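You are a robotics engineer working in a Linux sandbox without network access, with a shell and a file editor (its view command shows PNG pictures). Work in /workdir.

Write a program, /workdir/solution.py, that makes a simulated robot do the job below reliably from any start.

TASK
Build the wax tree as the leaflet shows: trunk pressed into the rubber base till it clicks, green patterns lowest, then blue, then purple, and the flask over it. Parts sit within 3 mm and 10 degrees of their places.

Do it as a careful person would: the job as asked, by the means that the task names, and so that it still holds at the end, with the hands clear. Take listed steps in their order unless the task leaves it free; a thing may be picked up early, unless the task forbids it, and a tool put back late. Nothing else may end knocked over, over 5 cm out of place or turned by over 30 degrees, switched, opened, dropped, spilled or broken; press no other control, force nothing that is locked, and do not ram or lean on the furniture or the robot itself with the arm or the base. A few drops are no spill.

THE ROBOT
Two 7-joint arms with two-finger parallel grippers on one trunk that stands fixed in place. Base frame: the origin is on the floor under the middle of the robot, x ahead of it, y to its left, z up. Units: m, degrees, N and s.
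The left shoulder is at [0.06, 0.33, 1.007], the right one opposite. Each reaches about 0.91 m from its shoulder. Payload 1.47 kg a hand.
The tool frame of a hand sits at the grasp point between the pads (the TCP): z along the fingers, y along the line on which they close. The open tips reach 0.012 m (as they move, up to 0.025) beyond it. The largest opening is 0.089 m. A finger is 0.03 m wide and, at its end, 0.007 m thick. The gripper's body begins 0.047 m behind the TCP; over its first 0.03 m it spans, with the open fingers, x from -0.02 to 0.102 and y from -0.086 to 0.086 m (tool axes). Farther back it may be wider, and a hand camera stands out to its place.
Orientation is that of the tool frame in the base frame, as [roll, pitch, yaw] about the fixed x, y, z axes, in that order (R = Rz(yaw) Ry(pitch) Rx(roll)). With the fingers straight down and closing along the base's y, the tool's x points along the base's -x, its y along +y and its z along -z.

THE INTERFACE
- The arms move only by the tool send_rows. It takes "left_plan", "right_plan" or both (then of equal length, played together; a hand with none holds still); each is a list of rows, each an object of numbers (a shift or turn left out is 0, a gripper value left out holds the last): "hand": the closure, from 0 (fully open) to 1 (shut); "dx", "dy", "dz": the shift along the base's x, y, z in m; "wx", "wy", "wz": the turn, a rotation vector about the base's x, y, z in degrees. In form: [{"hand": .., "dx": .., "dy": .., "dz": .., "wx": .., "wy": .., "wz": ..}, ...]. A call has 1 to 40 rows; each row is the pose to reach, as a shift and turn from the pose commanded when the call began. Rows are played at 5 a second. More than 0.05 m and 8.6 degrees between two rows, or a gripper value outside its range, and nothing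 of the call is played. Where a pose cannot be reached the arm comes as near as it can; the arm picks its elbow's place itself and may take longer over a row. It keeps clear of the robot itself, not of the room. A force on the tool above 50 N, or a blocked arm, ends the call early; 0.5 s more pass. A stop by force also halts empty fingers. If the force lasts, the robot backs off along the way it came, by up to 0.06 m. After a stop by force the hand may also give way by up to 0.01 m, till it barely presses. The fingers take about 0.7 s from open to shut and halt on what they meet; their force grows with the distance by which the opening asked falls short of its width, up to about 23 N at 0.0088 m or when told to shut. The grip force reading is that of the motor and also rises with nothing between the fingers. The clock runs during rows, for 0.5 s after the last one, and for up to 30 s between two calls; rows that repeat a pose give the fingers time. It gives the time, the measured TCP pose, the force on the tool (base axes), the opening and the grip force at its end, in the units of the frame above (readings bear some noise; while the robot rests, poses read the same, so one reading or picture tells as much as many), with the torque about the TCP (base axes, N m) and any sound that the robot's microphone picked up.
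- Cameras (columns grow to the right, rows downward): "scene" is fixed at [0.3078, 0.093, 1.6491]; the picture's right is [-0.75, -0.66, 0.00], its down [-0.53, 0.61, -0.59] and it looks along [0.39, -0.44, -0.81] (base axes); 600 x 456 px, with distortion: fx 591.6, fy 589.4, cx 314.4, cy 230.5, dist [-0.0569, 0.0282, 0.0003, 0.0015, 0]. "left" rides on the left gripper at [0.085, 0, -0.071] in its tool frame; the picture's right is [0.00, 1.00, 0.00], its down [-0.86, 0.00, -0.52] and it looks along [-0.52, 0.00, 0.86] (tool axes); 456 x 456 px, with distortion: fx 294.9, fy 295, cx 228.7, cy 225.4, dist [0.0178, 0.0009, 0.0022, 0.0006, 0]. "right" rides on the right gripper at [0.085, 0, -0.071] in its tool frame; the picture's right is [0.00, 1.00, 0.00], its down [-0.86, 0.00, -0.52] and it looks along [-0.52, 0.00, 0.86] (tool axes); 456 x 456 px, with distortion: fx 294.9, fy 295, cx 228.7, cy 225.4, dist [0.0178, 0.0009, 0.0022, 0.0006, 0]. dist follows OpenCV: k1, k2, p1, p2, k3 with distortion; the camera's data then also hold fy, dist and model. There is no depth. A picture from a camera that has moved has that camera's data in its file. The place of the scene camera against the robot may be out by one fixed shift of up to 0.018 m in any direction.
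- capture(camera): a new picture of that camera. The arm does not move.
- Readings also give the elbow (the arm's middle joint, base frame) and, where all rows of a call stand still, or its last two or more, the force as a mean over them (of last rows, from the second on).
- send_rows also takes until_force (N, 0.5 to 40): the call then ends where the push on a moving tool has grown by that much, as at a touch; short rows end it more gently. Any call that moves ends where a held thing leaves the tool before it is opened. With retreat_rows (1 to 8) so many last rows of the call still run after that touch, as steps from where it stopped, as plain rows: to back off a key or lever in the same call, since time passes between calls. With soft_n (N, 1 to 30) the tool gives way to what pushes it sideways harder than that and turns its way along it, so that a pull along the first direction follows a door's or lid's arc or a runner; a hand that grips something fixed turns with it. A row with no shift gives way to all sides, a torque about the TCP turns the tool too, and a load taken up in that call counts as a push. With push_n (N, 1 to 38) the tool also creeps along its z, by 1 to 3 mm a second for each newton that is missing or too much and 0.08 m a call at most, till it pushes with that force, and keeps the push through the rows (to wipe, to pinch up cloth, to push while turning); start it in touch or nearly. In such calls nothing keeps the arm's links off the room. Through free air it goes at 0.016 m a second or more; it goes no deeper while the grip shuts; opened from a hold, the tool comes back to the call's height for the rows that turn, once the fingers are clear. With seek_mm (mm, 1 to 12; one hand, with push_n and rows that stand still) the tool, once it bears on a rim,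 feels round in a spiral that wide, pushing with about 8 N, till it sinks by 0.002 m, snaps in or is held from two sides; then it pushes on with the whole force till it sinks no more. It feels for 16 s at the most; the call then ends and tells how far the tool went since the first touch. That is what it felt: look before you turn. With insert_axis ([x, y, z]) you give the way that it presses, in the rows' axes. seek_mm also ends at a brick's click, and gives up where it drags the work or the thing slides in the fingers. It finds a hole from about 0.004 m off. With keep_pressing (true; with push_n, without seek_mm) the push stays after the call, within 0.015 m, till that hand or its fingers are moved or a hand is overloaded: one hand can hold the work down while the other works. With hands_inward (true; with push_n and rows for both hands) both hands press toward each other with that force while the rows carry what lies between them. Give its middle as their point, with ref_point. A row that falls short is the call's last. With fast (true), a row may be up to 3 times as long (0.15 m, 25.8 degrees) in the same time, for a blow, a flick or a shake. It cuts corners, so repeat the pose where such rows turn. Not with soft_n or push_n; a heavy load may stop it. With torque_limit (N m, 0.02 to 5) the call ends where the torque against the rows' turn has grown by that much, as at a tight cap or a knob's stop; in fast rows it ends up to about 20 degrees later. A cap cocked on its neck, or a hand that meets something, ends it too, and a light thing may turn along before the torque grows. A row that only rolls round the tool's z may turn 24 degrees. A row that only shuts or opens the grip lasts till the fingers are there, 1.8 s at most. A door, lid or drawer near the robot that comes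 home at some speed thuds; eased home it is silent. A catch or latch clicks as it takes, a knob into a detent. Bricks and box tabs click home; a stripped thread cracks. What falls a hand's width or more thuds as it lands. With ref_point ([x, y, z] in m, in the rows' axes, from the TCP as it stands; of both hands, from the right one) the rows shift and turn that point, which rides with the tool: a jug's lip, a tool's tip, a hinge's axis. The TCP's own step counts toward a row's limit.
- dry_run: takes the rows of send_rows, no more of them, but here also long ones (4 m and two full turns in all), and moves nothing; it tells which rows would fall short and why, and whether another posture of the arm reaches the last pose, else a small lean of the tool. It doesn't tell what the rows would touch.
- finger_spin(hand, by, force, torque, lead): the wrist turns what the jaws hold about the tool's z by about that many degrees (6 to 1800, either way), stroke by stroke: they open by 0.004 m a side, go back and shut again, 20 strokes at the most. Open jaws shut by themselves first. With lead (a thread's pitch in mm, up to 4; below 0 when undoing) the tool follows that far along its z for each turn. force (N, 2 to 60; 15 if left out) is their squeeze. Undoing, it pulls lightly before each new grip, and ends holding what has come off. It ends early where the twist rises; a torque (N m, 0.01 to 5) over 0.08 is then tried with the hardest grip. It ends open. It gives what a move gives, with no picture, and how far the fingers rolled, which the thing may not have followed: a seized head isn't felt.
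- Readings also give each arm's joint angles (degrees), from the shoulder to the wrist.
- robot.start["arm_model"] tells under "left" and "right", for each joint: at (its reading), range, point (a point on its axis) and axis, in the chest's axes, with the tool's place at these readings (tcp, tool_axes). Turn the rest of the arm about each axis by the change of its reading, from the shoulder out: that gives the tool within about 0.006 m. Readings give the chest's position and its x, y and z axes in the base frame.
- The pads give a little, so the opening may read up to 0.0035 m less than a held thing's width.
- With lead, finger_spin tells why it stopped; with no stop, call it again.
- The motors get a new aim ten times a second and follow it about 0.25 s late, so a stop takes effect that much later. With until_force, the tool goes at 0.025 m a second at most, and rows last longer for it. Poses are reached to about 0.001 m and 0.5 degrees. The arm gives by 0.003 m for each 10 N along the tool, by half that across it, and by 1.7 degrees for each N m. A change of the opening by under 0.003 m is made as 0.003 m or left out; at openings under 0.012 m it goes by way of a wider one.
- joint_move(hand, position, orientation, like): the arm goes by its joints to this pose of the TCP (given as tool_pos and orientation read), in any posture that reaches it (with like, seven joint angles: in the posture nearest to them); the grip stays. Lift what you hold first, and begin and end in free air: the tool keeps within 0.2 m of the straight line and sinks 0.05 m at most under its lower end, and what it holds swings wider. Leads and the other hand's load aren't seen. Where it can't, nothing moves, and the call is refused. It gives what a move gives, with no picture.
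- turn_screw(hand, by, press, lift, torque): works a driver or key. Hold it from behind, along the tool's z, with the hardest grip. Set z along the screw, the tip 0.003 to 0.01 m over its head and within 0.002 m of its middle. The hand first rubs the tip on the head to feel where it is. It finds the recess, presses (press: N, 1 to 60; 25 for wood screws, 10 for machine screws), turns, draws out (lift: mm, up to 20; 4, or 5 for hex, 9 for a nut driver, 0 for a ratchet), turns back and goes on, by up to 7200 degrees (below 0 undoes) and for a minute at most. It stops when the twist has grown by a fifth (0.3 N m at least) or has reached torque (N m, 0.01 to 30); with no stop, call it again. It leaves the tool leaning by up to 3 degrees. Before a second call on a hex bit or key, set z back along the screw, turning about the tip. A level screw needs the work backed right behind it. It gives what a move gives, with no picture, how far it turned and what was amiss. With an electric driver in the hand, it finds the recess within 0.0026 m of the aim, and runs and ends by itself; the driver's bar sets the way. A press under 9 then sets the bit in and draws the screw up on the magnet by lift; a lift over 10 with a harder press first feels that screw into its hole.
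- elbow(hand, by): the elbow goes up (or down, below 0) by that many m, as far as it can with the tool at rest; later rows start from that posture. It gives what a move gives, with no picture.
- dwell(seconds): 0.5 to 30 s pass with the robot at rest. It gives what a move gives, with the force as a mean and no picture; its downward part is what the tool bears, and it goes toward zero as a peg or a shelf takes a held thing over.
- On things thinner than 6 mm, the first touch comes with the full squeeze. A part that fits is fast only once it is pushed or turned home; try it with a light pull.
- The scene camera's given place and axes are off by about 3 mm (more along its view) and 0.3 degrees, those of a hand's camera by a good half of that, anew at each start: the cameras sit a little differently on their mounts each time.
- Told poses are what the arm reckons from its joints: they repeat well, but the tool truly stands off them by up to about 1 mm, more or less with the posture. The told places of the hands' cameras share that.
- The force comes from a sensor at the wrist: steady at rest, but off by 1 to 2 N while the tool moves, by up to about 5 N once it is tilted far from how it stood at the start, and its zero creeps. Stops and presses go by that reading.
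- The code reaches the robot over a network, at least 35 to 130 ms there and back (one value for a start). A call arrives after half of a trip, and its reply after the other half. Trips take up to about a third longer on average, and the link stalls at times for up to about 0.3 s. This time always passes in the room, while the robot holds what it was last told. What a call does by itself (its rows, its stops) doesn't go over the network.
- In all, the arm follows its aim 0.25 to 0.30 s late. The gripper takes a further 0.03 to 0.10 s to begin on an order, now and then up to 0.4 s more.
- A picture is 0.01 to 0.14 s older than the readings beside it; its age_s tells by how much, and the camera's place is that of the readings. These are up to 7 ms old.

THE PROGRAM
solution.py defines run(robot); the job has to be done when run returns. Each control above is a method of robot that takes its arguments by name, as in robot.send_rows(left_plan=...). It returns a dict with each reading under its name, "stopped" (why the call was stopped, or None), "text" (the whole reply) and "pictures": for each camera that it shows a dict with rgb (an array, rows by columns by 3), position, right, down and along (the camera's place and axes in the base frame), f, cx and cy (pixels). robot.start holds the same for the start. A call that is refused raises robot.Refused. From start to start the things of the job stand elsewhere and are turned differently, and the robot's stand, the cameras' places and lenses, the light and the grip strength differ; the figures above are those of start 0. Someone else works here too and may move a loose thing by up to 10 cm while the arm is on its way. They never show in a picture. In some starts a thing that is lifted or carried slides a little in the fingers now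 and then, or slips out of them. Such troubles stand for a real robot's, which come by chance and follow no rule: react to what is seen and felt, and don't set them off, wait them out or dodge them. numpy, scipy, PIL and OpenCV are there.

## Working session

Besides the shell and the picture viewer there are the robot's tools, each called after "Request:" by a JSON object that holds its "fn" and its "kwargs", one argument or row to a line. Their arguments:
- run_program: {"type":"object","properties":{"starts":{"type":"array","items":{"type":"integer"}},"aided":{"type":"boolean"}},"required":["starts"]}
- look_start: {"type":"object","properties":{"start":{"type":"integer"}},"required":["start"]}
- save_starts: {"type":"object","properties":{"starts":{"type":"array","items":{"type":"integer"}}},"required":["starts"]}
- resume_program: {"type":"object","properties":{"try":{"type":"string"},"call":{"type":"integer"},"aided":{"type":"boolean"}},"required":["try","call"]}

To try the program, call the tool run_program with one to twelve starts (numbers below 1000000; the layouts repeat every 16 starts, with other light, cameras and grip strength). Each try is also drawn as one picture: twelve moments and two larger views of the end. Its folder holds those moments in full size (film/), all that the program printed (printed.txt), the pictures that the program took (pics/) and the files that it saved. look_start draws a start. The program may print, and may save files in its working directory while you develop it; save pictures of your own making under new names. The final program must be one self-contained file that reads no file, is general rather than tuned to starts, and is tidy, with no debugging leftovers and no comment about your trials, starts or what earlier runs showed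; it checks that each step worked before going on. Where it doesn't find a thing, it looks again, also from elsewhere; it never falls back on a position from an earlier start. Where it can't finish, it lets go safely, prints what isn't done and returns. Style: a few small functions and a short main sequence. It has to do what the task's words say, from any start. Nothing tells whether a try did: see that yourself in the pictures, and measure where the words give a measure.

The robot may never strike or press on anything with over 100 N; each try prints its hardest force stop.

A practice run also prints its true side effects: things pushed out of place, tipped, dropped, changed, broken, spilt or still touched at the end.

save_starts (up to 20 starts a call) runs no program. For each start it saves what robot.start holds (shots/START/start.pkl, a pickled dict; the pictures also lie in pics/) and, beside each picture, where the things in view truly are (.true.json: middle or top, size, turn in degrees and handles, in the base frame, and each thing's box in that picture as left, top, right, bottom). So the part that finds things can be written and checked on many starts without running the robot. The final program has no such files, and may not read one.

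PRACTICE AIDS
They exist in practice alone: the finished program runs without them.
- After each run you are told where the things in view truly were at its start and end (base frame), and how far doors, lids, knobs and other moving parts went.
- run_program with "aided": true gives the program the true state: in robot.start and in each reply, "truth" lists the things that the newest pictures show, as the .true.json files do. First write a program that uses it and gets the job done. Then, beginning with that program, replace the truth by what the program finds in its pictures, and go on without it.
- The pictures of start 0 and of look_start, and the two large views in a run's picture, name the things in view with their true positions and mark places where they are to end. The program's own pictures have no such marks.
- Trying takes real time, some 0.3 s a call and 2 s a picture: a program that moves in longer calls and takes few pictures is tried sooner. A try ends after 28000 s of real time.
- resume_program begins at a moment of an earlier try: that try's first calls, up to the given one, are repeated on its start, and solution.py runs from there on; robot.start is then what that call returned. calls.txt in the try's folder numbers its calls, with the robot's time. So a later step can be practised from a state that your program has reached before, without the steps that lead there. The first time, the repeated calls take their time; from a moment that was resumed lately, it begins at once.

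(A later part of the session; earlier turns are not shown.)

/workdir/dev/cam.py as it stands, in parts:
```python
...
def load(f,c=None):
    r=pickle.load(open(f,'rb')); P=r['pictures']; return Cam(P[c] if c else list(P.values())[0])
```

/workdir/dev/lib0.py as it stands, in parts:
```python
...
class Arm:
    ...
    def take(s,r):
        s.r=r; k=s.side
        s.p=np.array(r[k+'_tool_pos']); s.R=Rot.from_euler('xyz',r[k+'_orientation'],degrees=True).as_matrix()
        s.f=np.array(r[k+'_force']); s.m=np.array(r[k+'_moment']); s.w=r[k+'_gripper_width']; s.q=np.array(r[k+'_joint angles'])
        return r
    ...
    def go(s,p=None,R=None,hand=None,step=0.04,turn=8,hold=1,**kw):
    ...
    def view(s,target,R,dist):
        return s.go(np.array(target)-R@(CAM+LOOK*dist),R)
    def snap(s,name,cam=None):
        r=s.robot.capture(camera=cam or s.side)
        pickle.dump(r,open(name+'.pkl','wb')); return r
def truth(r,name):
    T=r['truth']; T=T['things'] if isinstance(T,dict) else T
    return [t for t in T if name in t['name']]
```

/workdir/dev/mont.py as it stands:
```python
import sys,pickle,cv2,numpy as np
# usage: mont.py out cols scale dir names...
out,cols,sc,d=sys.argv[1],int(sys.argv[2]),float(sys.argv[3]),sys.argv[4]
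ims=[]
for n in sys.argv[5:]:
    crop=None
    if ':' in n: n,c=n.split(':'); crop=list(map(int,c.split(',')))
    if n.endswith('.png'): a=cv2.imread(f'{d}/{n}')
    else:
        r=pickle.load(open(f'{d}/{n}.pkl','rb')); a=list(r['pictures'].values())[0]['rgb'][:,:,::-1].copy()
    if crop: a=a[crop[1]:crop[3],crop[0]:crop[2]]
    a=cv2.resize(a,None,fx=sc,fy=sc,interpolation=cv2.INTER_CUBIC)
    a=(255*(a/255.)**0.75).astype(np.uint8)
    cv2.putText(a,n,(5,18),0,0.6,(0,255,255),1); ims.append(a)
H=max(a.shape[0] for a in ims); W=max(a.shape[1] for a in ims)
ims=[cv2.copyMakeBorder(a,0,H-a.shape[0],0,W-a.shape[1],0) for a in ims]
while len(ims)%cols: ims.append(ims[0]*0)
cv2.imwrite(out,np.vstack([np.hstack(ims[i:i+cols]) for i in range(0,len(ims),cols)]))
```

```bash
cd /workdir/dev; cat > kin.py <<'E'
from cam import *
S=pickle.load(open('../shots/0/start.pkl','rb'))
def fk(q,side='right',allp=False):
    m=S['arm_model'][side]; R=np.eye(3); t=np.zeros(3); P=[]
    for a,p,q0,qq in zip(m['axis'],m['point'],m['at'],q):
        a=np.array(a); p=np.array(p); P.append(R@p+t+[0,0,1.007]); Q=Rot.from_rotvec(a/np.linalg.norm(a)*np.radians(qq-q0)).as_matrix()
        t=t+R@(p-Q@p); R=R@Q
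    o=(R@np.array(m['tcp'])+t+[0,0,1.007],R@np.array(m['tool_axes']).T)
    return o+(P,) if allp else o
def ik(p,R,q0,side='right'):
    rg=np.array(S['arm_model'][side]['range'])
    def f(q):
        a,B=fk(q,side); return np.r_[(a-p)*1000,Rot.from_matrix(B@R.T).as_rotvec(degrees=True)*3,(q-q0)*0.002,q[2]*0.01]
    s=least_squares(f,q0,bounds=(rg[:,0],rg[:,1])); return s.x,np.linalg.norm(s.fun[:6])
def Rz(d): return Rot.from_euler('z',d,degrees=True).as_matrix()
def Ry(d): return Rot.from_euler('y',d,degrees=True).as_matrix()
def ori(yaw,lean=0): return Rz(yaw)@Ry(-lean)@np.diag([1.,-1,-1])
if __name__=='__main__':
  q0=np.array([0,30,0,80,0,50,0.])
  print(ik([.6,-.35,1.0],ori(0,20),q0))
  for b in [(.665,-.41),(.744,-.357),(.727,-.411)]:
    for lean in [45,25]:
      print(b,lean)
      for yaw in [-135,-115,-90,-45,0,45,70,90]:
        R=ori(yaw,lean); p=np.r_[b,.85]-Rz(yaw)@[.04,0,0]; q,e=ik(p,R,q0); print('  ',yaw,q.round(0),round(e,1))
E
python3 kin.py
```

```text
(array([ -2.2589,  -1.1663,  -0.091 , 119.6239,   1.2114,  41.5701,  -3.1174]), np.float64(0.00011320532802886713))
(0.665, -0.41) 45
   -135 [ 13.  76. -34.  23.  -0. 108. 130.] 28.5
   -115 [ 11.  64.  -3.  43. -34.  99. 127.] 0.0
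   -90 [ 13.  41.  -2.  86. -46.  71. 123.] 0.0
   -45 [  1.  19.  -1. 121. -83.  31. 118.] 0.0
   0 [-17.  21.   1. 137. -28. -25.  14.] 0.0
   45 [ -22.   24.    1.  114.   68.   44. -118.] 0.0
   70 [ -27.   37.    2.   92.   49.   67. -122.] 0.0
   90 [ -27.   52.    2.   65.   38.   86. -126.] 0.0
(0.665, -0.41) 25
   -135 [  3.  62.  -2.  40. -15.  96. 137.] 0.0
   -115 [  5.  47.  -2.  68. -21.  78. 125.] 0.0
   -90 [  6.  35.  -2.  90. -28.  60. 109.] 0.0
   -45 [ -1.  20.  -2. 118. -36.  28.  73.] 0.0
   0 [ -8.  17.   1. 127.  15.  12. -21.] 0.0
   45 [-17.  24.   1. 110.  35.  39. -88.] 0.0
   70 [ -20.   33.    1.   94.   29.   57. -106.] 0.0
   90 [ -21.   42.    2.   77.   24.   71. -119.] 0.0
(0.744, -0.357) 45
   -135 [ 16.  76. -32.  23.  -0.  96. 133.] 76.7
   -115 [ 21.  78. -39.  23.  -0.  95. 117.] 42.7
   -90 [ 16.  65.  -3.  44. -41.  86. 113.] 0.0
   -45 [  8.  32.  -2. 103. -70.  36. 108.] 0.0
   0 [ -6.  29.   1. 123. -10. -17.   6.] 0.0
   45 [ -14.   34.    2.  100.   66.   40. -109.] 0.0
   70 [ -20.   48.    2.   75.   49.   66. -113.] 0.0
   90 [ -27.   80.   41.   23.    4.   93. -104.] 1.9
(0.744, -0.357) 25
   -135 [  9.  73. -18.  23.  -0.  92. 136.] 41.5
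   -115 [ 13.  74. -22.  23.  -0.  92. 119.] 19.1
   -90 [ 10.  55.  -2.  55. -24.  75. 106.] 0.0
   -45 [  6.  33.  -2.  97. -30.  37.  72.] 0.0
   0 [ -3.  28.   0. 110.   3.  18.  -5.] 0.0
   45 [-11.  35.   2.  94.  30.  41. -76.] 0.0
   70 [-14.  45.   2.  74.  27.  60. -96.] 0.0
   90 [ -14.   60.    2.   47.   23.   80. -109.] 0.0
(0.727, -0.411) 45
   -135 [ 13.  77. -34.  23.  -0.  98. 129.] 62.7
   -115 [ 17.  79. -41.  23.  -0.  97. 114.] 27.1
   -90 [ 12.  54.  -3.  63. -43.  77. 116.] 0.0
   -45 [  2.  29.  -1. 108. -75.  31. 110.] 0.0
   0 [-17.  28.   3. 124. -31. -18.  19.] 0.0
   45 [ -21.   33.    1.  100.   64.   45. -111.] 0.0
   70 [ -25.   49.    2.   73.   47.   70. -115.] 0.0
   90 [ -32.   80.   42.   23.    1.   96. -107.] 4.9
(0.727, -0.411) 25
   -135 [  6.  73. -19.  23.  -0.  94. 132.] 29.9
   -115 [  9.  74. -23.  23.  -1.  94. 115.] 6.3
   -90 [  6.  48.  -2.  68. -25.  68. 105.] 0.0
   -45 [  0.  30.  -2. 102. -31.  33.  68.] 0.0
   0 [ -8.  26.   1. 113.  10.  17. -16.] 0.0
   45 [-16.  34.   2.  95.  31.  43. -82.] 0.0
   70 [ -19.   45.    2.   74.   27.   63. -101.] 0.0
   90 [ -19.   59.    2.   47.   22.   82. -113.] 0.0
```

```bash
cd /workdir/dev; sed -i 's/^DOWN=.*/DOWN=np.diag([1.,-1,-1])/' lib0.py; cat >> lib0.py <<'E'
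def jm(A,p,R,like=None):
    kw=dict(like=[float(x) for x in like]) if like is not None else {}
    r=A.take(A.robot.joint_move(hand=A.side,position=[float(x) for x in p],orientation=[float(x) for x in Rot.from_matrix(R).as_euler('xyz',degrees=True)],**kw))
    A.cp,A.cR=np.array(p,float),R.copy(); print('jm',r['stopped'],A.p-p,A.q,r['clock']); return r
def W(w): return float(np.clip(1-w/0.0895,0,1))
def st(A,tag=''):
    r=A.r; extra={k:v for k,v in r.items() if not k.startswith(('left','right','chest')) and k not in('text','truth','pictures')}
    print(tag,'p',A.p,'f',A.f,'m',A.m,'w',A.w,r[A.side+'_grasp_force'],extra)
E
cat > t2.py <<'E'
def run(robot):
    A=Arm(robot,'right'); L=Arm(robot,'left')
    T=truth(robot.start,'sprue trunk')[0]; B=truth(robot.start,'sprue base')[0]
    tr=np.array(T['centre']); b=np.array(B['centre'])
    jm(A,[0.62,-0.38,1.1],ori(0,10),[-4,10,0,95,0,70,-4])
    A.go(hold=2); A.snap('over')
    jm(L,[0.5,-0.05,0.95],ori(-70,100))
    L.snap('L0')
    P=np.mean([t['centre'] for t in truth(robot.start,'wax signet')],0)
    k=0
    for yaw,lean in [(0,20),(60,25),(0,0),(-60,30),(-120,25),(-60,45)]:
        A.view(b,ori(yaw,lean),0.19); A.go(hold=1); A.snap(f'base{k}'); k+=1; print(A.q)
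    A.go([0.6,-0.5,0.98],ori(-45,20)); k=0
    for yaw,lean in [(-45,45),(-90,45),(-90,20),(-90,0),(0,0),(45,0)]:
        A.view(tr+[0,0,0.04],ori(yaw,lean),0.17); A.go(hold=1); A.snap(f'tr{k}'); k+=1; print(A.q)
    R=ori(T['yaw'],0)
    A.go([tr[0],tr[1],0.9],R,hand=W(.03)); A.snap('tg0')
    A.go([tr[0],tr[1],0.866],R,step=.01); st(A,'down'); A.snap('tg1')
    A.go(hand=1,hold=3); st(A,'grip'); A.snap('tg2')
    A.go(A.cp+[0,0,0.03],step=.005); st(A,'lift'); A.snap('tg3'); print(truth(A.snap('sc','scene'),'trunk'))
    A.go([0.56,-0.22,1.0],ori(-20,0)); st(A,'show'); L.snap('L1'); print(truth(L.snap('L1'),'trunk'))
    A.go([0.54,-0.16,1.04],ori(20,0)); st(A,'show'); L.snap('L2')
    A.go([0.54,-0.16,1.04],ori(-70,0)); st(A,'show'); L.snap('L3')
    R=ori(B['yaw'],0)
    A.go([b[0],b[1],0.95],R); A.go([b[0],b[1],0.89],R,hold=3); st(A,'above'); A.snap('ti0'); L.snap('L4')
    for i in range(4):
        A.go(A.cp-[0,0,0.025],until_force=[4,8,10,10][i],step=.002); st(A,'press'); print(truth(A.snap(f'ti{i+1}'),'sprue'))
    print(A.r['text'])
    A.go(A.cp+[0,0,0.02],step=.002,hold=3); st(A,'lift'); print(truth(A.snap('sc2','scene'),'sprue')); L.snap('L5')
    A.go(A.cp-[0,0,0.025],until_force=4,step=.002); st(A,'down')
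    A.go(hand=W(.03),hold=3); A.go(A.cp+[0,0,0.05]); st(A,'free')
E
cat lib0.py t2.py > ../solution.py
```

```text
(no output)
```

Request:
{"fn": "run_program", "kwargs": {
  "starts": [0],
  "aided": true
}}

```text
start 0: the program ran to its end; ended at 92 s after 76 calls; force stops 0; side effects: none; picture: runs/003_start0/film.png
truly, at the start (base frame, m): rubber sprue base middle [0.668, -0.398, 0.752], turned -84.0 degrees; wax band pattern middle [0.593, -0.167, 0.763], turned -57.0 degrees; wax band pattern middle [0.616, -0.202, 0.763], turned -57.0 degrees; wax band pattern middle [0.639, -0.238, 0.763], turned -57.0 degrees; wax band pattern middle [0.661, -0.273, 0.763], turned -57.0 degrees; wax signet pattern middle [0.632, -0.142, 0.764], turned -57.0 degrees; wax signet pattern middle [0.655, -0.177, 0.764], turned -57.0 degrees; wax signet pattern middle [0.677, -0.213, 0.764], turned -57.0 degrees; wax signet pattern middle [0.7, -0.248, 0.764], turned -57.0 degrees; wax bezel pattern middle [0.671, -0.117, 0.766], turned -57.0 degrees; wax bezel pattern middle [0.694, -0.153, 0.766], turned -57.0 degrees; wax bezel pattern middle [0.716, -0.188, 0.766], turned -57.0 degrees; wax bezel pattern middle [0.739, -0.223, 0.766], turned -57.0 degrees; casting flask middle [0.838, -0.587, 0.805], turned -115.0 degrees; wax sprue trunk middle [0.643, -0.614, 0.801], turned -89.0 degrees; trunk holder middle [0.643, -0.614, 0.75], turned -89.0 degrees
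truly, at the end (base frame, m): rubber sprue base middle [0.668, -0.397, 0.752], turned -84.0 degrees; wax band pattern middle [0.593, -0.167, 0.763], turned -57.0 degrees; wax band pattern middle [0.616, -0.202, 0.763], turned -57.0 degrees; wax band pattern middle [0.639, -0.238, 0.763], turned -57.0 degrees; wax band pattern middle [0.661, -0.273, 0.763], turned -57.0 degrees; wax signet pattern middle [0.632, -0.142, 0.764], turned -57.0 degrees; wax signet pattern middle [0.655, -0.177, 0.764], turned -57.0 degrees; wax signet pattern middle [0.677, -0.213, 0.764], turned -57.0 degrees; wax signet pattern middle [0.7, -0.248, 0.764], turned -57.0 degrees; wax bezel pattern middle [0.671, -0.117, 0.766], turned -57.0 degrees; wax bezel pattern middle [0.694, -0.153, 0.766], turned -57.0 degrees; wax bezel pattern middle [0.716, -0.188, 0.766], turned -57.0 degrees; wax bezel pattern middle [0.739, -0.223, 0.766], turned -57.0 degrees; casting flask middle [0.838, -0.587, 0.805], turned -115.0 degrees; wax sprue trunk middle [0.668, -0.397, 0.807], turned -84.0 degrees; pattern block middle [0.666, -0.195, 0.748], turned -57.0 degrees
manded pose now lies on the row's line, as far along as the tool got"}
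[{'name': 'rubber sprue base', 'centre': [0.668, -0.398, 0.752], 'size': [0.116, 0.116, 0.025], 'yaw': -84.0, 'tilt': 0, 'foot_top_z': [0.74, 0.765]}, {'name': 'wax sprue trunk', 'centre': [0.668, -0.398, 0.807], 'size': [0.036, 0.036, 0.108], 'yaw': -84.0, 'tilt': 0, 'foot_top_z': [0.753, 0.861]}]
clock: 82.4
left_tool_pos: [0.4999, -0.0498, 0.9496]
left_orientation: [-0.3, -80.0, 110.2]
left_force: [-0.1, 2.2, 0.1]
left_moment: [0.08, 0.01, -0.1]
left_gripper_width: 0.0889
left_grasp_force: 0.2
left_joint angles: [43.9, 22.3, -20.2, 135.9, 138.0, 88.3, -158.8]
left_elbow: [0.1859, 0.2341, 1.259]
right_tool_pos: [0.6681, -0.398, 0.8722]
right_orientation: [-179.9, -0.1, -84.0]
right_force: [-0.2, -0.4, 0.6]
right_moment: [0.02, -0.04, 0.0]
right_gripper_width: 0.0123
right_grasp_force: 23.6
right_joint angles: [9.2, 34.0, -20.1, 88.0, 12.7, 60.2, 70.0]
right_elbow: [0.2648, -0.3152, 1.2218]
right joints allow a turn about the tool's z of: [120.0, -270.0]
chest position: [-0.0001, 0.0002, 1.0071]
chest axes: [[1.0, 0.0, 0.0], [0.0, 1.0, 0.0], [0.0, 0.0, 1.0]]
stopped in row 6 (right hand): the force on the tool changed by as much as was asked; the commanded pose now lies on the row's line, as far along as the tool got
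lift p [ 0.6683 -0.3977  0.8916] f [-0.2 -0.3 -0.3] m [ 0.04 -0.02  0.01] w 0.0123 22.9 {'stopped': None, 'clock': 85.9}
[{'name': 'rubber sprue base', 'centre': [0.668, -0.397, 0.752], 'size': [0.116, 0.116, 0.025], 'yaw': -84.0, 'tilt': 0, 'foot_top_z': [0.74, 0.765]}, {'name': 'wax sprue trunk', 'centre': [0.668, -0.397, 0.827], 'size': [0.036, 0.036, 0.108], 'yaw': -84.0, 'tilt': 0, 'foot_top_z': [0.773, 0.881]}]
stopped: stopped in row 12 (right hand): the force on the tool changed by as much as was asked; the commanded pose now lies on the row's line, as far along as the tool got short [0.0001 0.0004 0.0051]
down p [ 0.6682 -0.3976  0.8723] f [-0.1 -0.4  0.6] m [ 0.03 -0.03  0.  ] w 0.0123 23.7 {'stopped': "stopped in row 12 (right hand): the force on the tool changed by as much as was asked; the commanded pose now lies on the row's line, as far along as the tool got", 'clock': 89.2, 'stopped in row 12 (right hand)': "the force on the tool changed by as much as was asked; the commanded pose now lies on the row's line, as far along as the tool got"}
free p [ 0.6682 -0.398   0.9219] f [-0.5 -0.2  0.2] m [ 0.03 -0.08  0.  ] w 0.0299 0.1 {'stopped': None, 'clock': 92.3}
```

```bash
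cd /workdir; grep -v '^left\|^right\|^chest' runs/003_start0/printed.txt | cut -c1-210 | head -50; python3 dev/mont.py v/m.png 4 1 runs/003_start0 over L0 base1 tr0 tr2 tg0 tg2 tg3 L1 L2 L3 ti0
```

```text
jm None [0.0003 0.0001 0.0002] [-5.7  8.8  0.3 87.1  0.9 74.2 -5.8] 3.7
jm None [ 0.0001  0.0008 -0.0004] [  44.    22.4  -20.4  135.9  138.    88.4 -158.8] 8.5
[ -8.1  21.6   1.3 118.    6.   20.8 -12.4]
[-38.9  32.5  27.  102.4  14.9  42.9 -86.9]
[-7.5 36.8  1.6 86.  -1.2 57.  -5.5]
[ 29.8  28.6 -29.8 111.8 -25.2  32.   84.9]
[ 20.9  53.3 -29.9  65.4   1.8  78.1 118.5]
[ 47.9  34.9 -43.6 115.9 -42.9  29.5 109.5]
[ 30.   26.7 -59.8 128.1 -41.6  -6.4  70. ]
[ 32.5  44.  -53.3  98.1 -15.1  44.9  91.1]
[ 10.9  36.3 -38.4  87.8   3.4  54.9  68. ]
[ -8.2  41.7 -28.3  70.2  19.6  72.5  53.8]
[-18.   39.6 -12.1  69.9   8.   71.2 -29.8]
[-23.2  38.8  -3.9  70.6   2.5  70.6 -72. ]
down p [ 0.6433 -0.6138  0.866 ] f [ 0.1 -0.4  0.1] m [0.06 0.   0.  ] w 0.0299 0.1 {'stopped': None, 'clock': 56.7}
grip p [ 0.6432 -0.6139  0.8661] f [ 0.1 -0.4 -0.1] m [0.08 0.   0.  ] w 0.0123 22.8 {'stopped': None, 'clock': 58.6}
lift p [ 0.6429 -0.6141  0.8962] f [-0.3 -0.5  0. ] m [ 0.07 -0.04  0.  ] w 0.0123 22.6 {'stopped': None, 'clock': 61.0}
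[{'name': 'wax sprue trunk', 'centre': [0.643, -0.614, 0.831], 'size': [0.036, 0.036, 0.108], 'yaw': -89.0, 'tilt': 0, 'foot_top_z': [0.777, 0.885]}, {'name': 'trunk holder', 'centre': [0.643, -0.614, 0.75], 's
show p [ 0.5602 -0.2195  1.0003] f [ 0.1  0.  -0.1] m [0.01 0.01 0.  ] w 0.0123 22.6 {'stopped': None, 'clock': 64.2}
[{'name': 'wax sprue trunk', 'centre': [0.56, -0.22, 0.935], 'size': [0.036, 0.036, 0.108], 'yaw': -19.0, 'tilt': 0, 'foot_top_z': [0.881, 0.989]}]
show p [ 0.5397 -0.1603  1.0404] f [ 0.2 -0.1 -0.2] m [0.03 0.03 0.  ] w 0.0123 22.7 {'stopped': None, 'clock': 66.2}
show p [ 0.5398 -0.1603  1.0398] f [-0.1 -0.4 -0.2] m [ 0.07 -0.04  0.  ] w 0.0123 22.7 {'stopped': None, 'clock': 69.5}
above p [ 0.6674 -0.3982  0.8903] f [-0.1  0.  -0.2] m [ 0.   -0.02  0.  ] w 0.0123 22.5 {'stopped': None, 'clock': 73.9}
stopped: stopped in row 11 (right hand): the force on the tool changed by as much as was asked; the commanded pose now lies on the row's line, as far along as the tool got short [0.0001 0.     0.0074]
press p [ 0.6681 -0.398   0.8724] f [-0.1 -0.1  1. ] m [ 0.   -0.03  0.  ] w 0.0123 22.6 {'stopped': "stopped in row 11 (right hand): the force on the tool changed by as much as was asked; the commanded pose no
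[{'name': 'rubber sprue base', 'centre': [0.668, -0.398, 0.752], 'size': [0.116, 0.116, 0.025], 'yaw': -84.0, 'tilt': 0, 'foot_top_z': [0.74, 0.765]}, {'name': 'wax sprue trunk', 'centre': [0.668, -0.398, 0.807
stopped: stopped in row 5 (right hand): the force on the tool changed by as much as was asked; the commanded pose now lies on the row's line, as far along as the tool got short [0.0008 0.0001 0.0251]
press p [ 0.6689 -0.3979  0.8725] f [ 0.1 -0.1  1. ] m [0.03 0.02 0.  ] w 0.0123 22.7 {'stopped': "stopped in row 5 (right hand): the force on the tool changed by as much as was asked; the commanded pose now li
[{'name': 'rubber sprue base', 'centre': [0.668, -0.398, 0.752], 'size': [0.116, 0.116, 0.025], 'yaw': -84.0, 'tilt': 0, 'foot_top_z': [0.74, 0.765]}, {'name': 'wax sprue trunk', 'centre': [0.669, -0.398, 0.807
stopped: stopped in row 6 (right hand): the force on the tool changed by as much as was asked; the commanded pose now lies on the row's line, as far along as the tool got short [-0.0002 -0.0004  0.0248]
press p [ 0.6687 -0.3983  0.8723] f [ 0.1 -0.1  0.9] m [ 0.1  -0.05  0.  ] w 0.0123 22.8 {'stopped': "stopped in row 6 (right hand): the force on the tool changed by as much as was asked; the commanded pose now
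[{'name': 'rubber sprue base', 'centre': [0.668, -0.398, 0.752], 'size': [0.116, 0.116, 0.025], 'yaw': -84.0, 'tilt': 0, 'foot_top_z': [0.74, 0.765]}, {'name': 'wax sprue trunk', 'centre': [0.669, -0.398, 0.807
stopped: stopped in row 6 (right hand): the force on the tool changed by as much as was asked; the commanded pose now lies on the row's line, as far along as the tool got short [-0.0006  0.0003  0.0249]
press p [ 0.6681 -0.398   0.8722] f [-0.2 -0.4  0.6] m [ 0.02 -0.04  0.  ] w 0.0123 23.6 {'stopped': "stopped in row 6 (right hand): the force on the tool changed by as much as was asked; the commanded pose now
[{'name': 'rubber sprue base', 'centre': [0.668, -0.398, 0.752], 'size': [0.116, 0.116, 0.025], 'yaw': -84.0, 'tilt': 0, 'foot_top_z': [0.74, 0.765]}, {'name': 'wax sprue trunk', 'centre': [0.668, -0.398, 0.807
clock: 82.4
stopped in row 6 (right hand): the force on the tool changed by as much as was asked; the commanded pose now lies on the row's line, as far along as the tool got
lift p [ 0.6683 -0.3977  0.8916] f [-0.2 -0.3 -0.3] m [ 0.04 -0.02  0.01] w 0.0123 22.9 {'stopped': None, 'clock': 85.9}
[{'name': 'rubber sprue base', 'centre': [0.668, -0.397, 0.752], 'size': [0.116, 0.116, 0.025], 'yaw': -84.0, 'tilt': 0, 'foot_top_z': [0.74, 0.765]}, {'name': 'wax sprue trunk', 'centre': [0.668, -0.397, 0.827
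stopped: stopped in row 12 (right hand): the force on the tool changed by as much as was asked; the commanded pose now lies on the row's line, as far along as the tool got short [0.0001 0.0004 0.0051]
down p [ 0.6682 -0.3976  0.8723] f [-0.1 -0.4  0.6] m [ 0.03 -0.03  0.  ] w 0.0123 23.7 {'stopped': "stopped in row 12 (right hand): the force on the tool changed by as much as was asked; the commanded pose now
free p [ 0.6682 -0.398   0.9219] f [-0.5 -0.2  0.2] m [ 0.03 -0.08  0.  ] w 0.0299 0.1 {'stopped': None, 'clock': 92.3}
```

View /workdir/v/m.png

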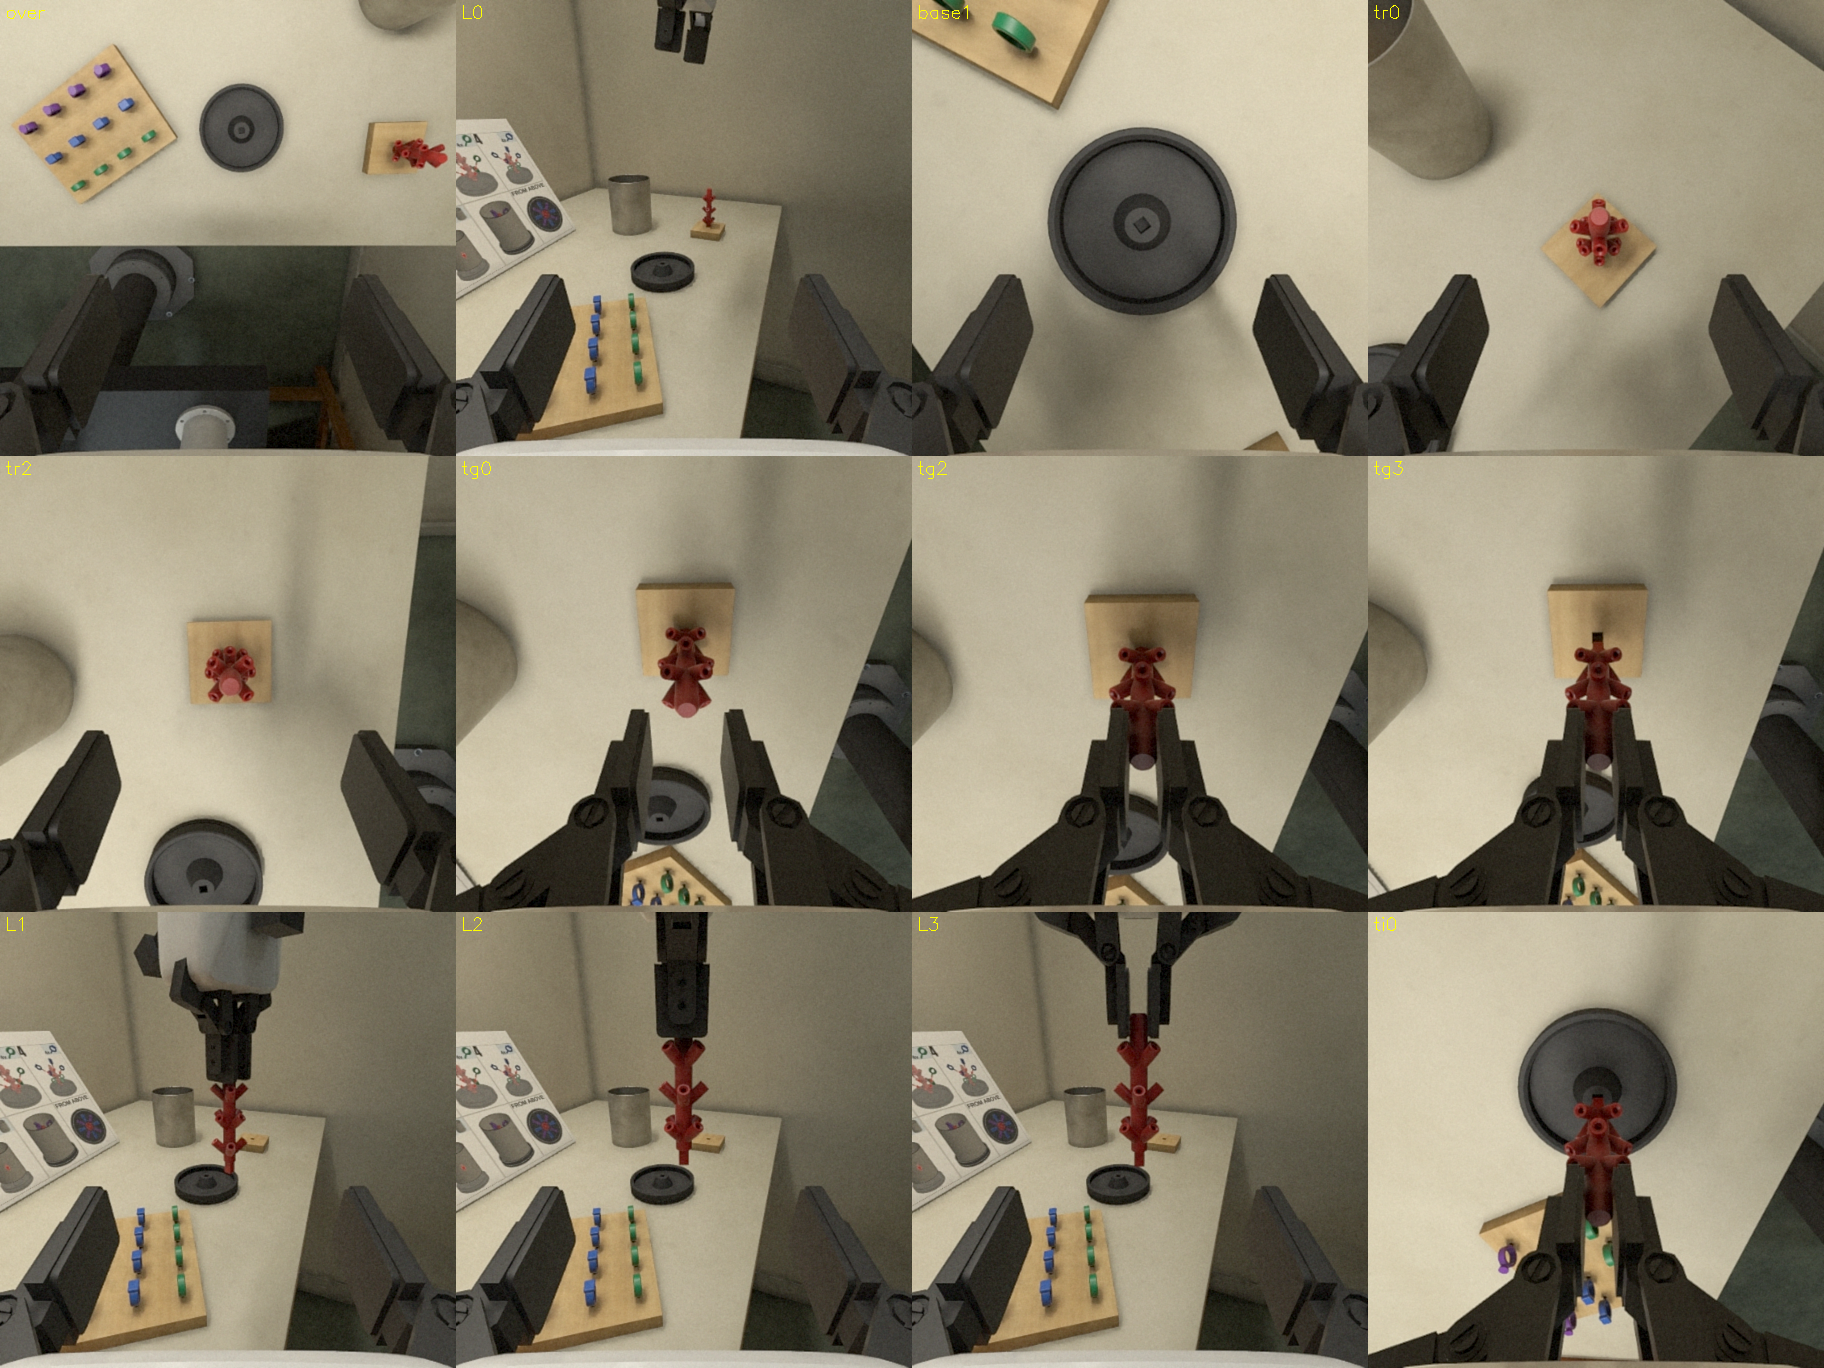

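```bash
cd /workdir/dev; cat >> lib0.py <<'E'
def st(A,tag=''):
    r=A.r; extra={k:v for k,v in r.items() if not k.startswith(('left','right','chest','stopped')) and k not in('text','truth','pictures')}
    print(tag,'p',A.p,'f',A.f,'m',A.m,'w',A.w,r[A.side+'_grasp_force'],(r['stopped'] or '')[:70],extra)
def tt(r,*names):
    for n in names: print('   T',[(t['name'][4:10],t['centre'],t['yaw'],t['tilt'],t['foot_top_z']) for t in truth(r,n)])
E
cat > t3.py <<'E'
def run(robot):
    A=Arm(robot,'right'); L=Arm(robot,'left')
    b=np.array([.668,-.3975,0]); Z=np.array([0,0,1.])
    A.go(b+Z*.8725,ori(-84,0),step=.01); A.go(hand=1,hold=3)
    for f in [14,18,22,26,30,36]:
        A.go(A.cp-[0,0,0.016],until_force=f,step=.002); st(A,f'press{f}'); tt(A.snap('x'),'sprue')
    A.go(A.cp+[0,0,0.005],step=.002,hold=3); st(A,'lift'); tt(A.snap('x'),'sprue')
    A.go(A.cp+[0,0,0.005],step=.002,hold=3); st(A,'lift'); tt(A.snap('x'),'sprue')
    A.go(R=ori(-105,0),hold=3); st(A,'turn'); tt(A.snap('x'),'sprue')
    A.go(A.cp-[0,0,0.02],until_force=4,step=.002); st(A,'down'); tt(A.snap('x'),'sprue')
    A.go(R=ori(-15,0),hold=3); st(A,'turn on table'); tt(A.snap('x'),'sprue')
    A.go(hand=W(.03),hold=3); A.go(A.cp+[0,0,0.05]); st(A,'free'); r=A.snap('x','scene'); tt(r,'sprue')
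    T=truth(r,'sprue trunk')[0]
    P=np.array([0.6614,-0.2728,0.7695]); R=ori(-57,0)
    A.go(P+Z*0.15,R,hand=W(.025)); A.go(P+Z*0.06); A.snap('pg0'); A.go(P+Z*0.019,step=.01); A.snap('pg1');L.snap('Lp')
    A.go(hand=1,hold=3); st(A,'grip'); A.snap('pg2'); A.go(P+Z*0.045,step=.005); st(A,'lift'); A.snap('pg3')
    A.go([0.53,-0.13,1.0],ori(20,0)); st(A,'show'); L.snap('L2')
    A.go([0.53,-0.13,1.0],ori(-70,0)); st(A,'show'); L.snap('L3')
    yaw=(T['yaw']+45+60+45)%90-45-60; R=ori(yaw,45); print('yaw',yaw)
    M=np.r_[T['centre'][:2],T['foot_top_z'][1]-.095+.02085]-Rz(yaw)@[.01485,0,0]
    tip=0.019+0.0235
    A.go(M-R[:,2]*(tip+.06),R); A.go(M-R[:,2]*(tip+.02),hold=2); A.snap('pi0'); A.go(M-R[:,2]*(tip+.004),hold=2,step=.005); A.snap('pi1'); st(A,'pre'); L.snap('L4')
    A.go(M-R[:,2]*(tip-.014),step=.001,until_force=3); st(A,'ins'); print('depth',(A.p-M)@R[:,2]+tip); tt(A.snap('pi2'),'sprue','band'); L.snap('L5')
E
cat lib0.py t3.py > ../solution.py
```

```text
(no output)
```

Request:
{"fn": "resume_program", "kwargs": {
  "try": "003_start0",
  "call": 76,
  "aided": true
}}

```text
start 0: the program ran to its end; ended at 149 s after 50 calls; force stops 1, the hardest at 53 N; side effects: tr band3 is still touched; picture: runs/004_start0/film.png
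truly, at the start (base frame, m): rubber sprue base middle [0.668, -0.398, 0.752], turned -84.0 degrees; wax band pattern middle [0.593, -0.167, 0.763], turned -57.0 degrees; wax band pattern middle [0.616, -0.202, 0.763], turned -57.0 degrees; wax band pattern middle [0.639, -0.238, 0.763], turned -57.0 degrees; wax band pattern middle [0.661, -0.273, 0.763], turned -57.0 degrees; wax signet pattern middle [0.632, -0.142, 0.764], turned -57.0 degrees; wax signet pattern middle [0.655, -0.177, 0.764], turned -57.0 degrees; wax signet pattern middle [0.677, -0.213, 0.764], turned -57.0 degrees; wax signet pattern middle [0.7, -0.248, 0.764], turned -57.0 degrees; wax bezel pattern middle [0.671, -0.117, 0.766], turned -57.0 degrees; wax bezel pattern middle [0.694, -0.153, 0.766], turned -57.0 degrees; wax bezel pattern middle [0.716, -0.188, 0.766], turned -57.0 degrees; wax bezel pattern middle [0.739, -0.223, 0.766], turned -57.0 degrees; casting flask middle [0.838, -0.587, 0.805], turned -115.0 degrees; wax sprue trunk middle [0.643, -0.614, 0.801], turned -89.0 degrees; trunk holder middle [0.643, -0.614, 0.75], turned -89.0 degrees
truly, at the end (base frame, m): rubber sprue base middle [0.669, -0.399, 0.752], turned -20.0 degrees; wax band pattern middle [0.593, -0.167, 0.763], turned -58.0 degrees; wax band pattern middle [0.615, -0.203, 0.763], turned -58.0 degrees; wax band pattern middle [0.638, -0.238, 0.763], turned -58.0 degrees; wax band pattern middle [0.655, -0.373, 0.797], turned -65.0 degrees; wax signet pattern middle [0.632, -0.143, 0.764], turned -58.0 degrees; wax signet pattern middle [0.655, -0.178, 0.765], turned -58.0 degrees; wax signet pattern middle [0.677, -0.213, 0.764], turned -58.0 degrees; wax signet pattern middle [0.699, -0.249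, 0.764], turned -58.0 degrees; wax bezel pattern middle [0.671, -0.118, 0.766], turned -58.0 degrees; wax bezel pattern middle [0.694, -0.153, 0.766], turned -58.0 degrees; wax bezel pattern middle [0.716, -0.188, 0.766], turned -59.0 degrees; wax bezel pattern middle [0.738, -0.224, 0.766], turned -59.0 degrees; casting flask middle [0.838, -0.587, 0.805], turned -115.0 degrees; wax sprue trunk middle [0.669, -0.399, 0.806], turned -20.0 degrees; pattern block middle [0.665, -0.196, 0.748], turned -58.0 degrees
.0002 0.0199]
down p [ 0.6713 -0.398   0.869 ] f [ 1.2 -0.2  0.3] m [ 0.05 -0.08  0.01] w 0.0123 22.9 stopped in row 3 (right hand): the force on the tool changed by as muc {'clock': 118.3, 'stops so far': '1, the hardest at 53 N'}
   T [('er spr', [0.672, -0.398, 0.753], -97.0, 0, [0.74, 0.765]), ('sprue ', [0.672, -0.398, 0.806], -97.0, 0, [0.752, 0.86])]
turn on table p [ 0.6704 -0.3987  0.8692] f [-0.5 -0.5  3.1] m [ 0.12 -0.11  0.  ] w 0.0123 22.8  {'clock': 122.0, 'stops so far': '1, the hardest at 53 N'}
   T [('er spr', [0.669, -0.399, 0.752], -20.0, 0, [0.74, 0.765]), ('sprue ', [0.669, -0.399, 0.806], -20.0, 0, [0.752, 0.86])]
free p [ 0.6706 -0.3983  0.9192] f [-0.4 -0.4  0. ] m [ 0.06 -0.08  0.  ] w 0.0299 0.1  {'clock': 124.9, 'stops so far': '1, the hardest at 53 N'}
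   T [('er spr', [0.669, -0.399, 0.752], -20.0, 0, [0.74, 0.765]), ('sprue ', [0.669, -0.399, 0.806], -20.0, 0, [0.752, 0.86])]
grip p [ 0.66   -0.2736  0.7883] f [-0.1 -0.3  0. ] m [ 0.04 -0.01  0.01] w 0.0079 22.5  {'clock': 132.2, 'stops so far': '1, the hardest at 53 N'}
lift p [ 0.6603 -0.2733  0.8141] f [-0.2  0.   0. ] m [ 0.01 -0.03  0.  ] w 0.0079 22.4  {'clock': 134.3, 'stops so far': '1, the hardest at 53 N'}
show p [ 0.5294 -0.1306  0.9998] f [-0.3  0.1  0.3] m [-0.02 -0.05  0.  ] w 0.0079 23.2  {'clock': 137.3, 'stops so far': '1, the hardest at 53 N'}
show p [ 0.5292 -0.1304  1.    ] f [-0.4 -0.3  0.2] m [ 0.03 -0.06  0.01] w 0.0079 22.8  {'clock': 140.6, 'stops so far': '1, the hardest at 53 N'}
yaw -65.0
pre p [ 0.6481 -0.3561  0.8187] f [-2.2 -0.2  2.7] m [ 0.28 -0.11  0.25] w 0.0079 22.4  {'clock': 146.2, 'stops so far': '1, the hardest at 53 N'}
stopped: stopped in row 6 (right hand): the force on the tool changed by as much as was asked; the commanded pose now lies on the row's line, as far along as the tool got short [-0.0053  0.009   0.0098]
ins p [ 0.6489 -0.3583  0.8158] f [-2.4 -0.1  2.8] m [ 0.28 -0.15  0.26] w 0.0079 23.0 stopped in row 6 (right hand): the force on the tool changed by as muc {'clock': 148.3, 'stops so far': '1, the hardest at 53 N'}
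depth -0.0002667755440628333
   T [('er spr', [0.669, -0.399, 0.752], -20.0, 0, [0.74, 0.765]), ('sprue ', [0.669, -0.399, 0.806], -20.0, 0, [0.752, 0.86])]
   T [('band p', [0.593, -0.167, 0.763], -58.0, 0, [0.746, 0.78]), ('band p', [0.615, -0.203, 0.763], -58.0, 1, [0.746, 0.781]), ('band p', [0.638, -0.238, 0.763], -58.0, 5, [0.746, 0.781]), ('band p', [0.655, -0.373, 0.797], -65.0, 45, [0.778, 0.817])]
```

```bash
cd /workdir; cut -c1-330 runs/004_start0/printed.txt | head -26; python3 dev/mont.py v/m.png 4 2 runs/004_start0 pg0:115,130,345,360 pg1:115,130,345,360 pg3:115,130,345,360 L2:115,30,345,260 L3:115,30,345,260 pi0:115,130,345,360 pi1:115,130,345,360 pi2:115,130,345,360
```

```text
stopped: stopped in row 8 (right hand): the force on the tool changed by as much as was asked; the commanded pose now lies on the row's line, as far along as the tool got short [ 0.0009 -0.0005  0.016 ]
press14 p [ 0.6689 -0.398   0.8725] f [-0.3 -0.5  1.2] m [-0.02 -0.05  0.  ] w 0.0123 22.9 stopped in row 8 (right hand): the force on the tool changed by as muc {'clock': 97.9}
   T [('er spr', [0.668, -0.397, 0.752], -84.0, 0, [0.74, 0.765]), ('sprue ', [0.668, -0.398, 0.807], -83.0, 1, [0.753, 0.862])]
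stopped: stopped in row 9 (right hand): the force on the tool changed by as much as was asked; the commanded pose now lies on the row's line, as far along as the tool got short [-0.0004  0.0005  0.0141]
press18 p [ 0.6685 -0.3975  0.8706] f [-1.4 -0.5  0.8] m [ 0.06 -0.07  0.  ] w 0.0123 23.0 stopped in row 9 (right hand): the force on the tool changed by as muc {'clock': 100.5, 'heard': 'snap'}
   T [('er spr', [0.668, -0.397, 0.753], -84.0, 0, [0.74, 0.765]), ('sprue ', [0.668, -0.397, 0.806], -84.0, 0, [0.752, 0.86])]
stopped: stopped in row 10 (right hand): the force on the tool changed by as much as was asked; the commanded pose now lies on the row's line, as far along as the tool got short [-0.0004 -0.0002  0.0159]
press22 p [ 0.6681 -0.3977  0.8705] f [-2.9  1.2  2.9] m [ 0.03  0.06 -0.01] w 0.0123 23.3 stopped in row 10 (right hand): the force on the tool changed by as mu {'clock': 103.2}
   T [('er spr', [0.668, -0.397, 0.753], -84.0, 0, [0.74, 0.765]), ('sprue ', [0.668, -0.398, 0.806], -83.0, 0, [0.752, 0.86])]
stopped: None short [ 0.0005 -0.0001  0.0146]
press26 p [ 0.6686 -0.3978  0.8691] f [-13.7   2.2  23.3] m [ 0.04  0.34 -0.01] w 0.0123 23.0  {'clock': 105.9}
   T [('er spr', [0.668, -0.397, 0.753], -84.0, 0, [0.74, 0.765]), ('sprue ', [0.668, -0.397, 0.806], -84.0, 0, [0.752, 0.86])]
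stopped: stopped in row 10 (right hand): the force on the tool passed its limit at 53 N (the readings are from after the stop); the commanded pose is now the measured one short [ 0.0008 -0.0001  0.0162]
press30 p [ 0.6694 -0.3979  0.8693] f [-3.6  0.3  3.4] m [0.09 0.17 0.  ] w 0.0123 22.8 stopped in row 10 (right hand): the force on the tool passed its limit {'clock': 108.4, 'stops so far': '1, the hardest at 53 N'}
   T [('er spr', [0.669, -0.398, 0.753], -84.0, 0, [0.74, 0.766]), ('sprue ', [0.669, -0.398, 0.806], -84.0, 0, [0.752, 0.861])]
stopped: None short [ 0.0001 -0.0001  0.0157]
press36 p [ 0.6695 -0.398   0.869 ] f [-16.5   3.6  27.2] m [ 0.04  0.52 -0.04] w 0.0123 22.7  {'clock': 111.2, 'stops so far': '1, the hardest at 53 N'}
   T [('er spr', [0.669, -0.398, 0.753], -84.0, 0, [0.74, 0.765]), ('sprue ', [0.669, -0.398, 0.806], -84.0, 0, [0.752, 0.86])]
stopped: None short [ 0.0002 -0.0001 -0.005 ]
lift p [ 0.6697 -0.3981  0.869 ] f [-13.2   3.1  21.3] m [ 0.04  0.39 -0.03] w 0.0123 22.4  {'clock': 113.1, 'stops so far': '1, the hardest at 53 N'}
   T [('er spr', [0.669, -0.398, 0.753], -84.0, 0, [0.74, 0.765]), ('sprue ', [0.67, -0.398, 0.806], -84.0, 0, [0.752, 0.86])]
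stopped: None short [ 0.0001 -0.0001 -0.0049]
lift p [ 0.6698 -0.3982  0.8691] f [-8.9  1.9 13.8] m [0.09 0.25 0.  ] w 0.0123 23.0  {'clock': 115.0, 'stops so far': '1, the hardest at 53 N'}
   T [('er spr', [0.67, -0.398, 0.753], -84.0, 0, [0.74, 0.765]), ('sprue ', [0.67, -0.398, 0.806], -84.0, 0, [0.752, 0.86])]
turn p [ 0.6722 -0.398   0.869 ] f [-1.3  0.5  9.8] m [0.11 0.07 0.14] w 0.0123 22.7  {'clock': 117.0, 'stops so far': '1, the hardest at 53 N'}
   T [('er spr', [0.673, -0.398, 0.752], -97.0, 0, [0.74, 0.765]), ('sprue ', [0.673, -0.398, 0.806], -97.0, 0, [0.752, 0.86])]
```

View /workdir/v/m.png

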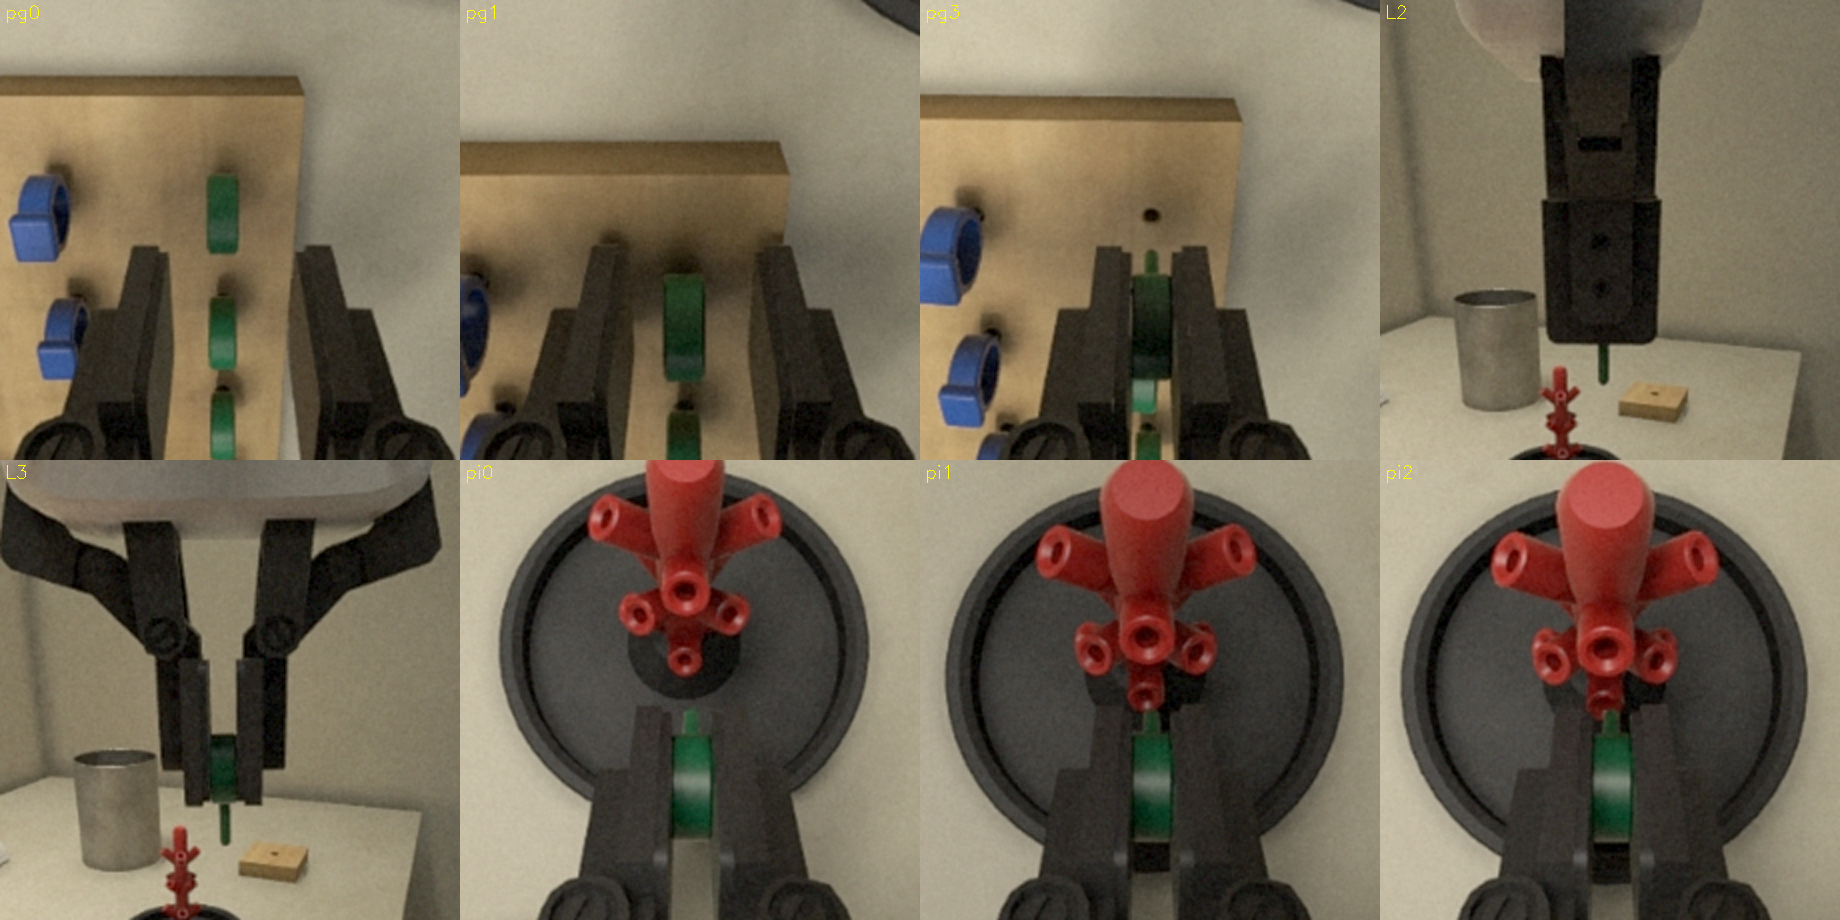

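```bash
cd /workdir/dev; tail -12 ../runs/004_start0/calls.txt; cat > t4.py <<'E'
def run(robot):
    A=Arm(robot,'right'); R=ori(-65,45); p0=np.array([0.6481,-0.3561,0.8187])-R[:,2]*.003
    def rel(): return (R.T@(A.p-p0)*1000).round(2), Rot.from_matrix(R.T@A.R).as_rotvec(degrees=True).round(2)
    A.go(p0,R); print('start',*rel())
    for i in range(5): A.go(p0,R,hold=0); print('hold',*rel())
    for i in range(3): A.take(robot.dwell(seconds=.5)); print('dwell',*rel(),A.f)
    for ax in [1,0,2]:
        for d in [.2,.4,.6,.8,1,.8,.6,.4,.2,0]:
            A.go(p0+R[:,ax]*d/1000,R,hold=0); print('ax',ax,d,*rel())
    for i in range(4):
        A.go(p0-R[:,2]*.012,R,step=.002,hold=0); print('back',*rel())
        A.go(p0,R,step=.002,hold=0); print('fwd',*rel())
    for i in range(4):
        A.go(p0-R[:,2]*.012,R,step=.001,hold=3); print('back',*rel())
        A.go(p0,R,step=.001,hold=3); print('fwd',*rel())
E
cat lib0.py t4.py > ../solution.py
```

```text
115 137.4 s capture
116 140.6 s send_rows
117 140.7 s capture
118 142.9 s send_rows
119 144.3 s send_rows
120 144.4 s capture
121 146.2 s send_rows
122 146.3 s capture
123 146.4 s capture
124 148.3 s send_rows
125 148.4 s capture
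126 148.5 s capture
```

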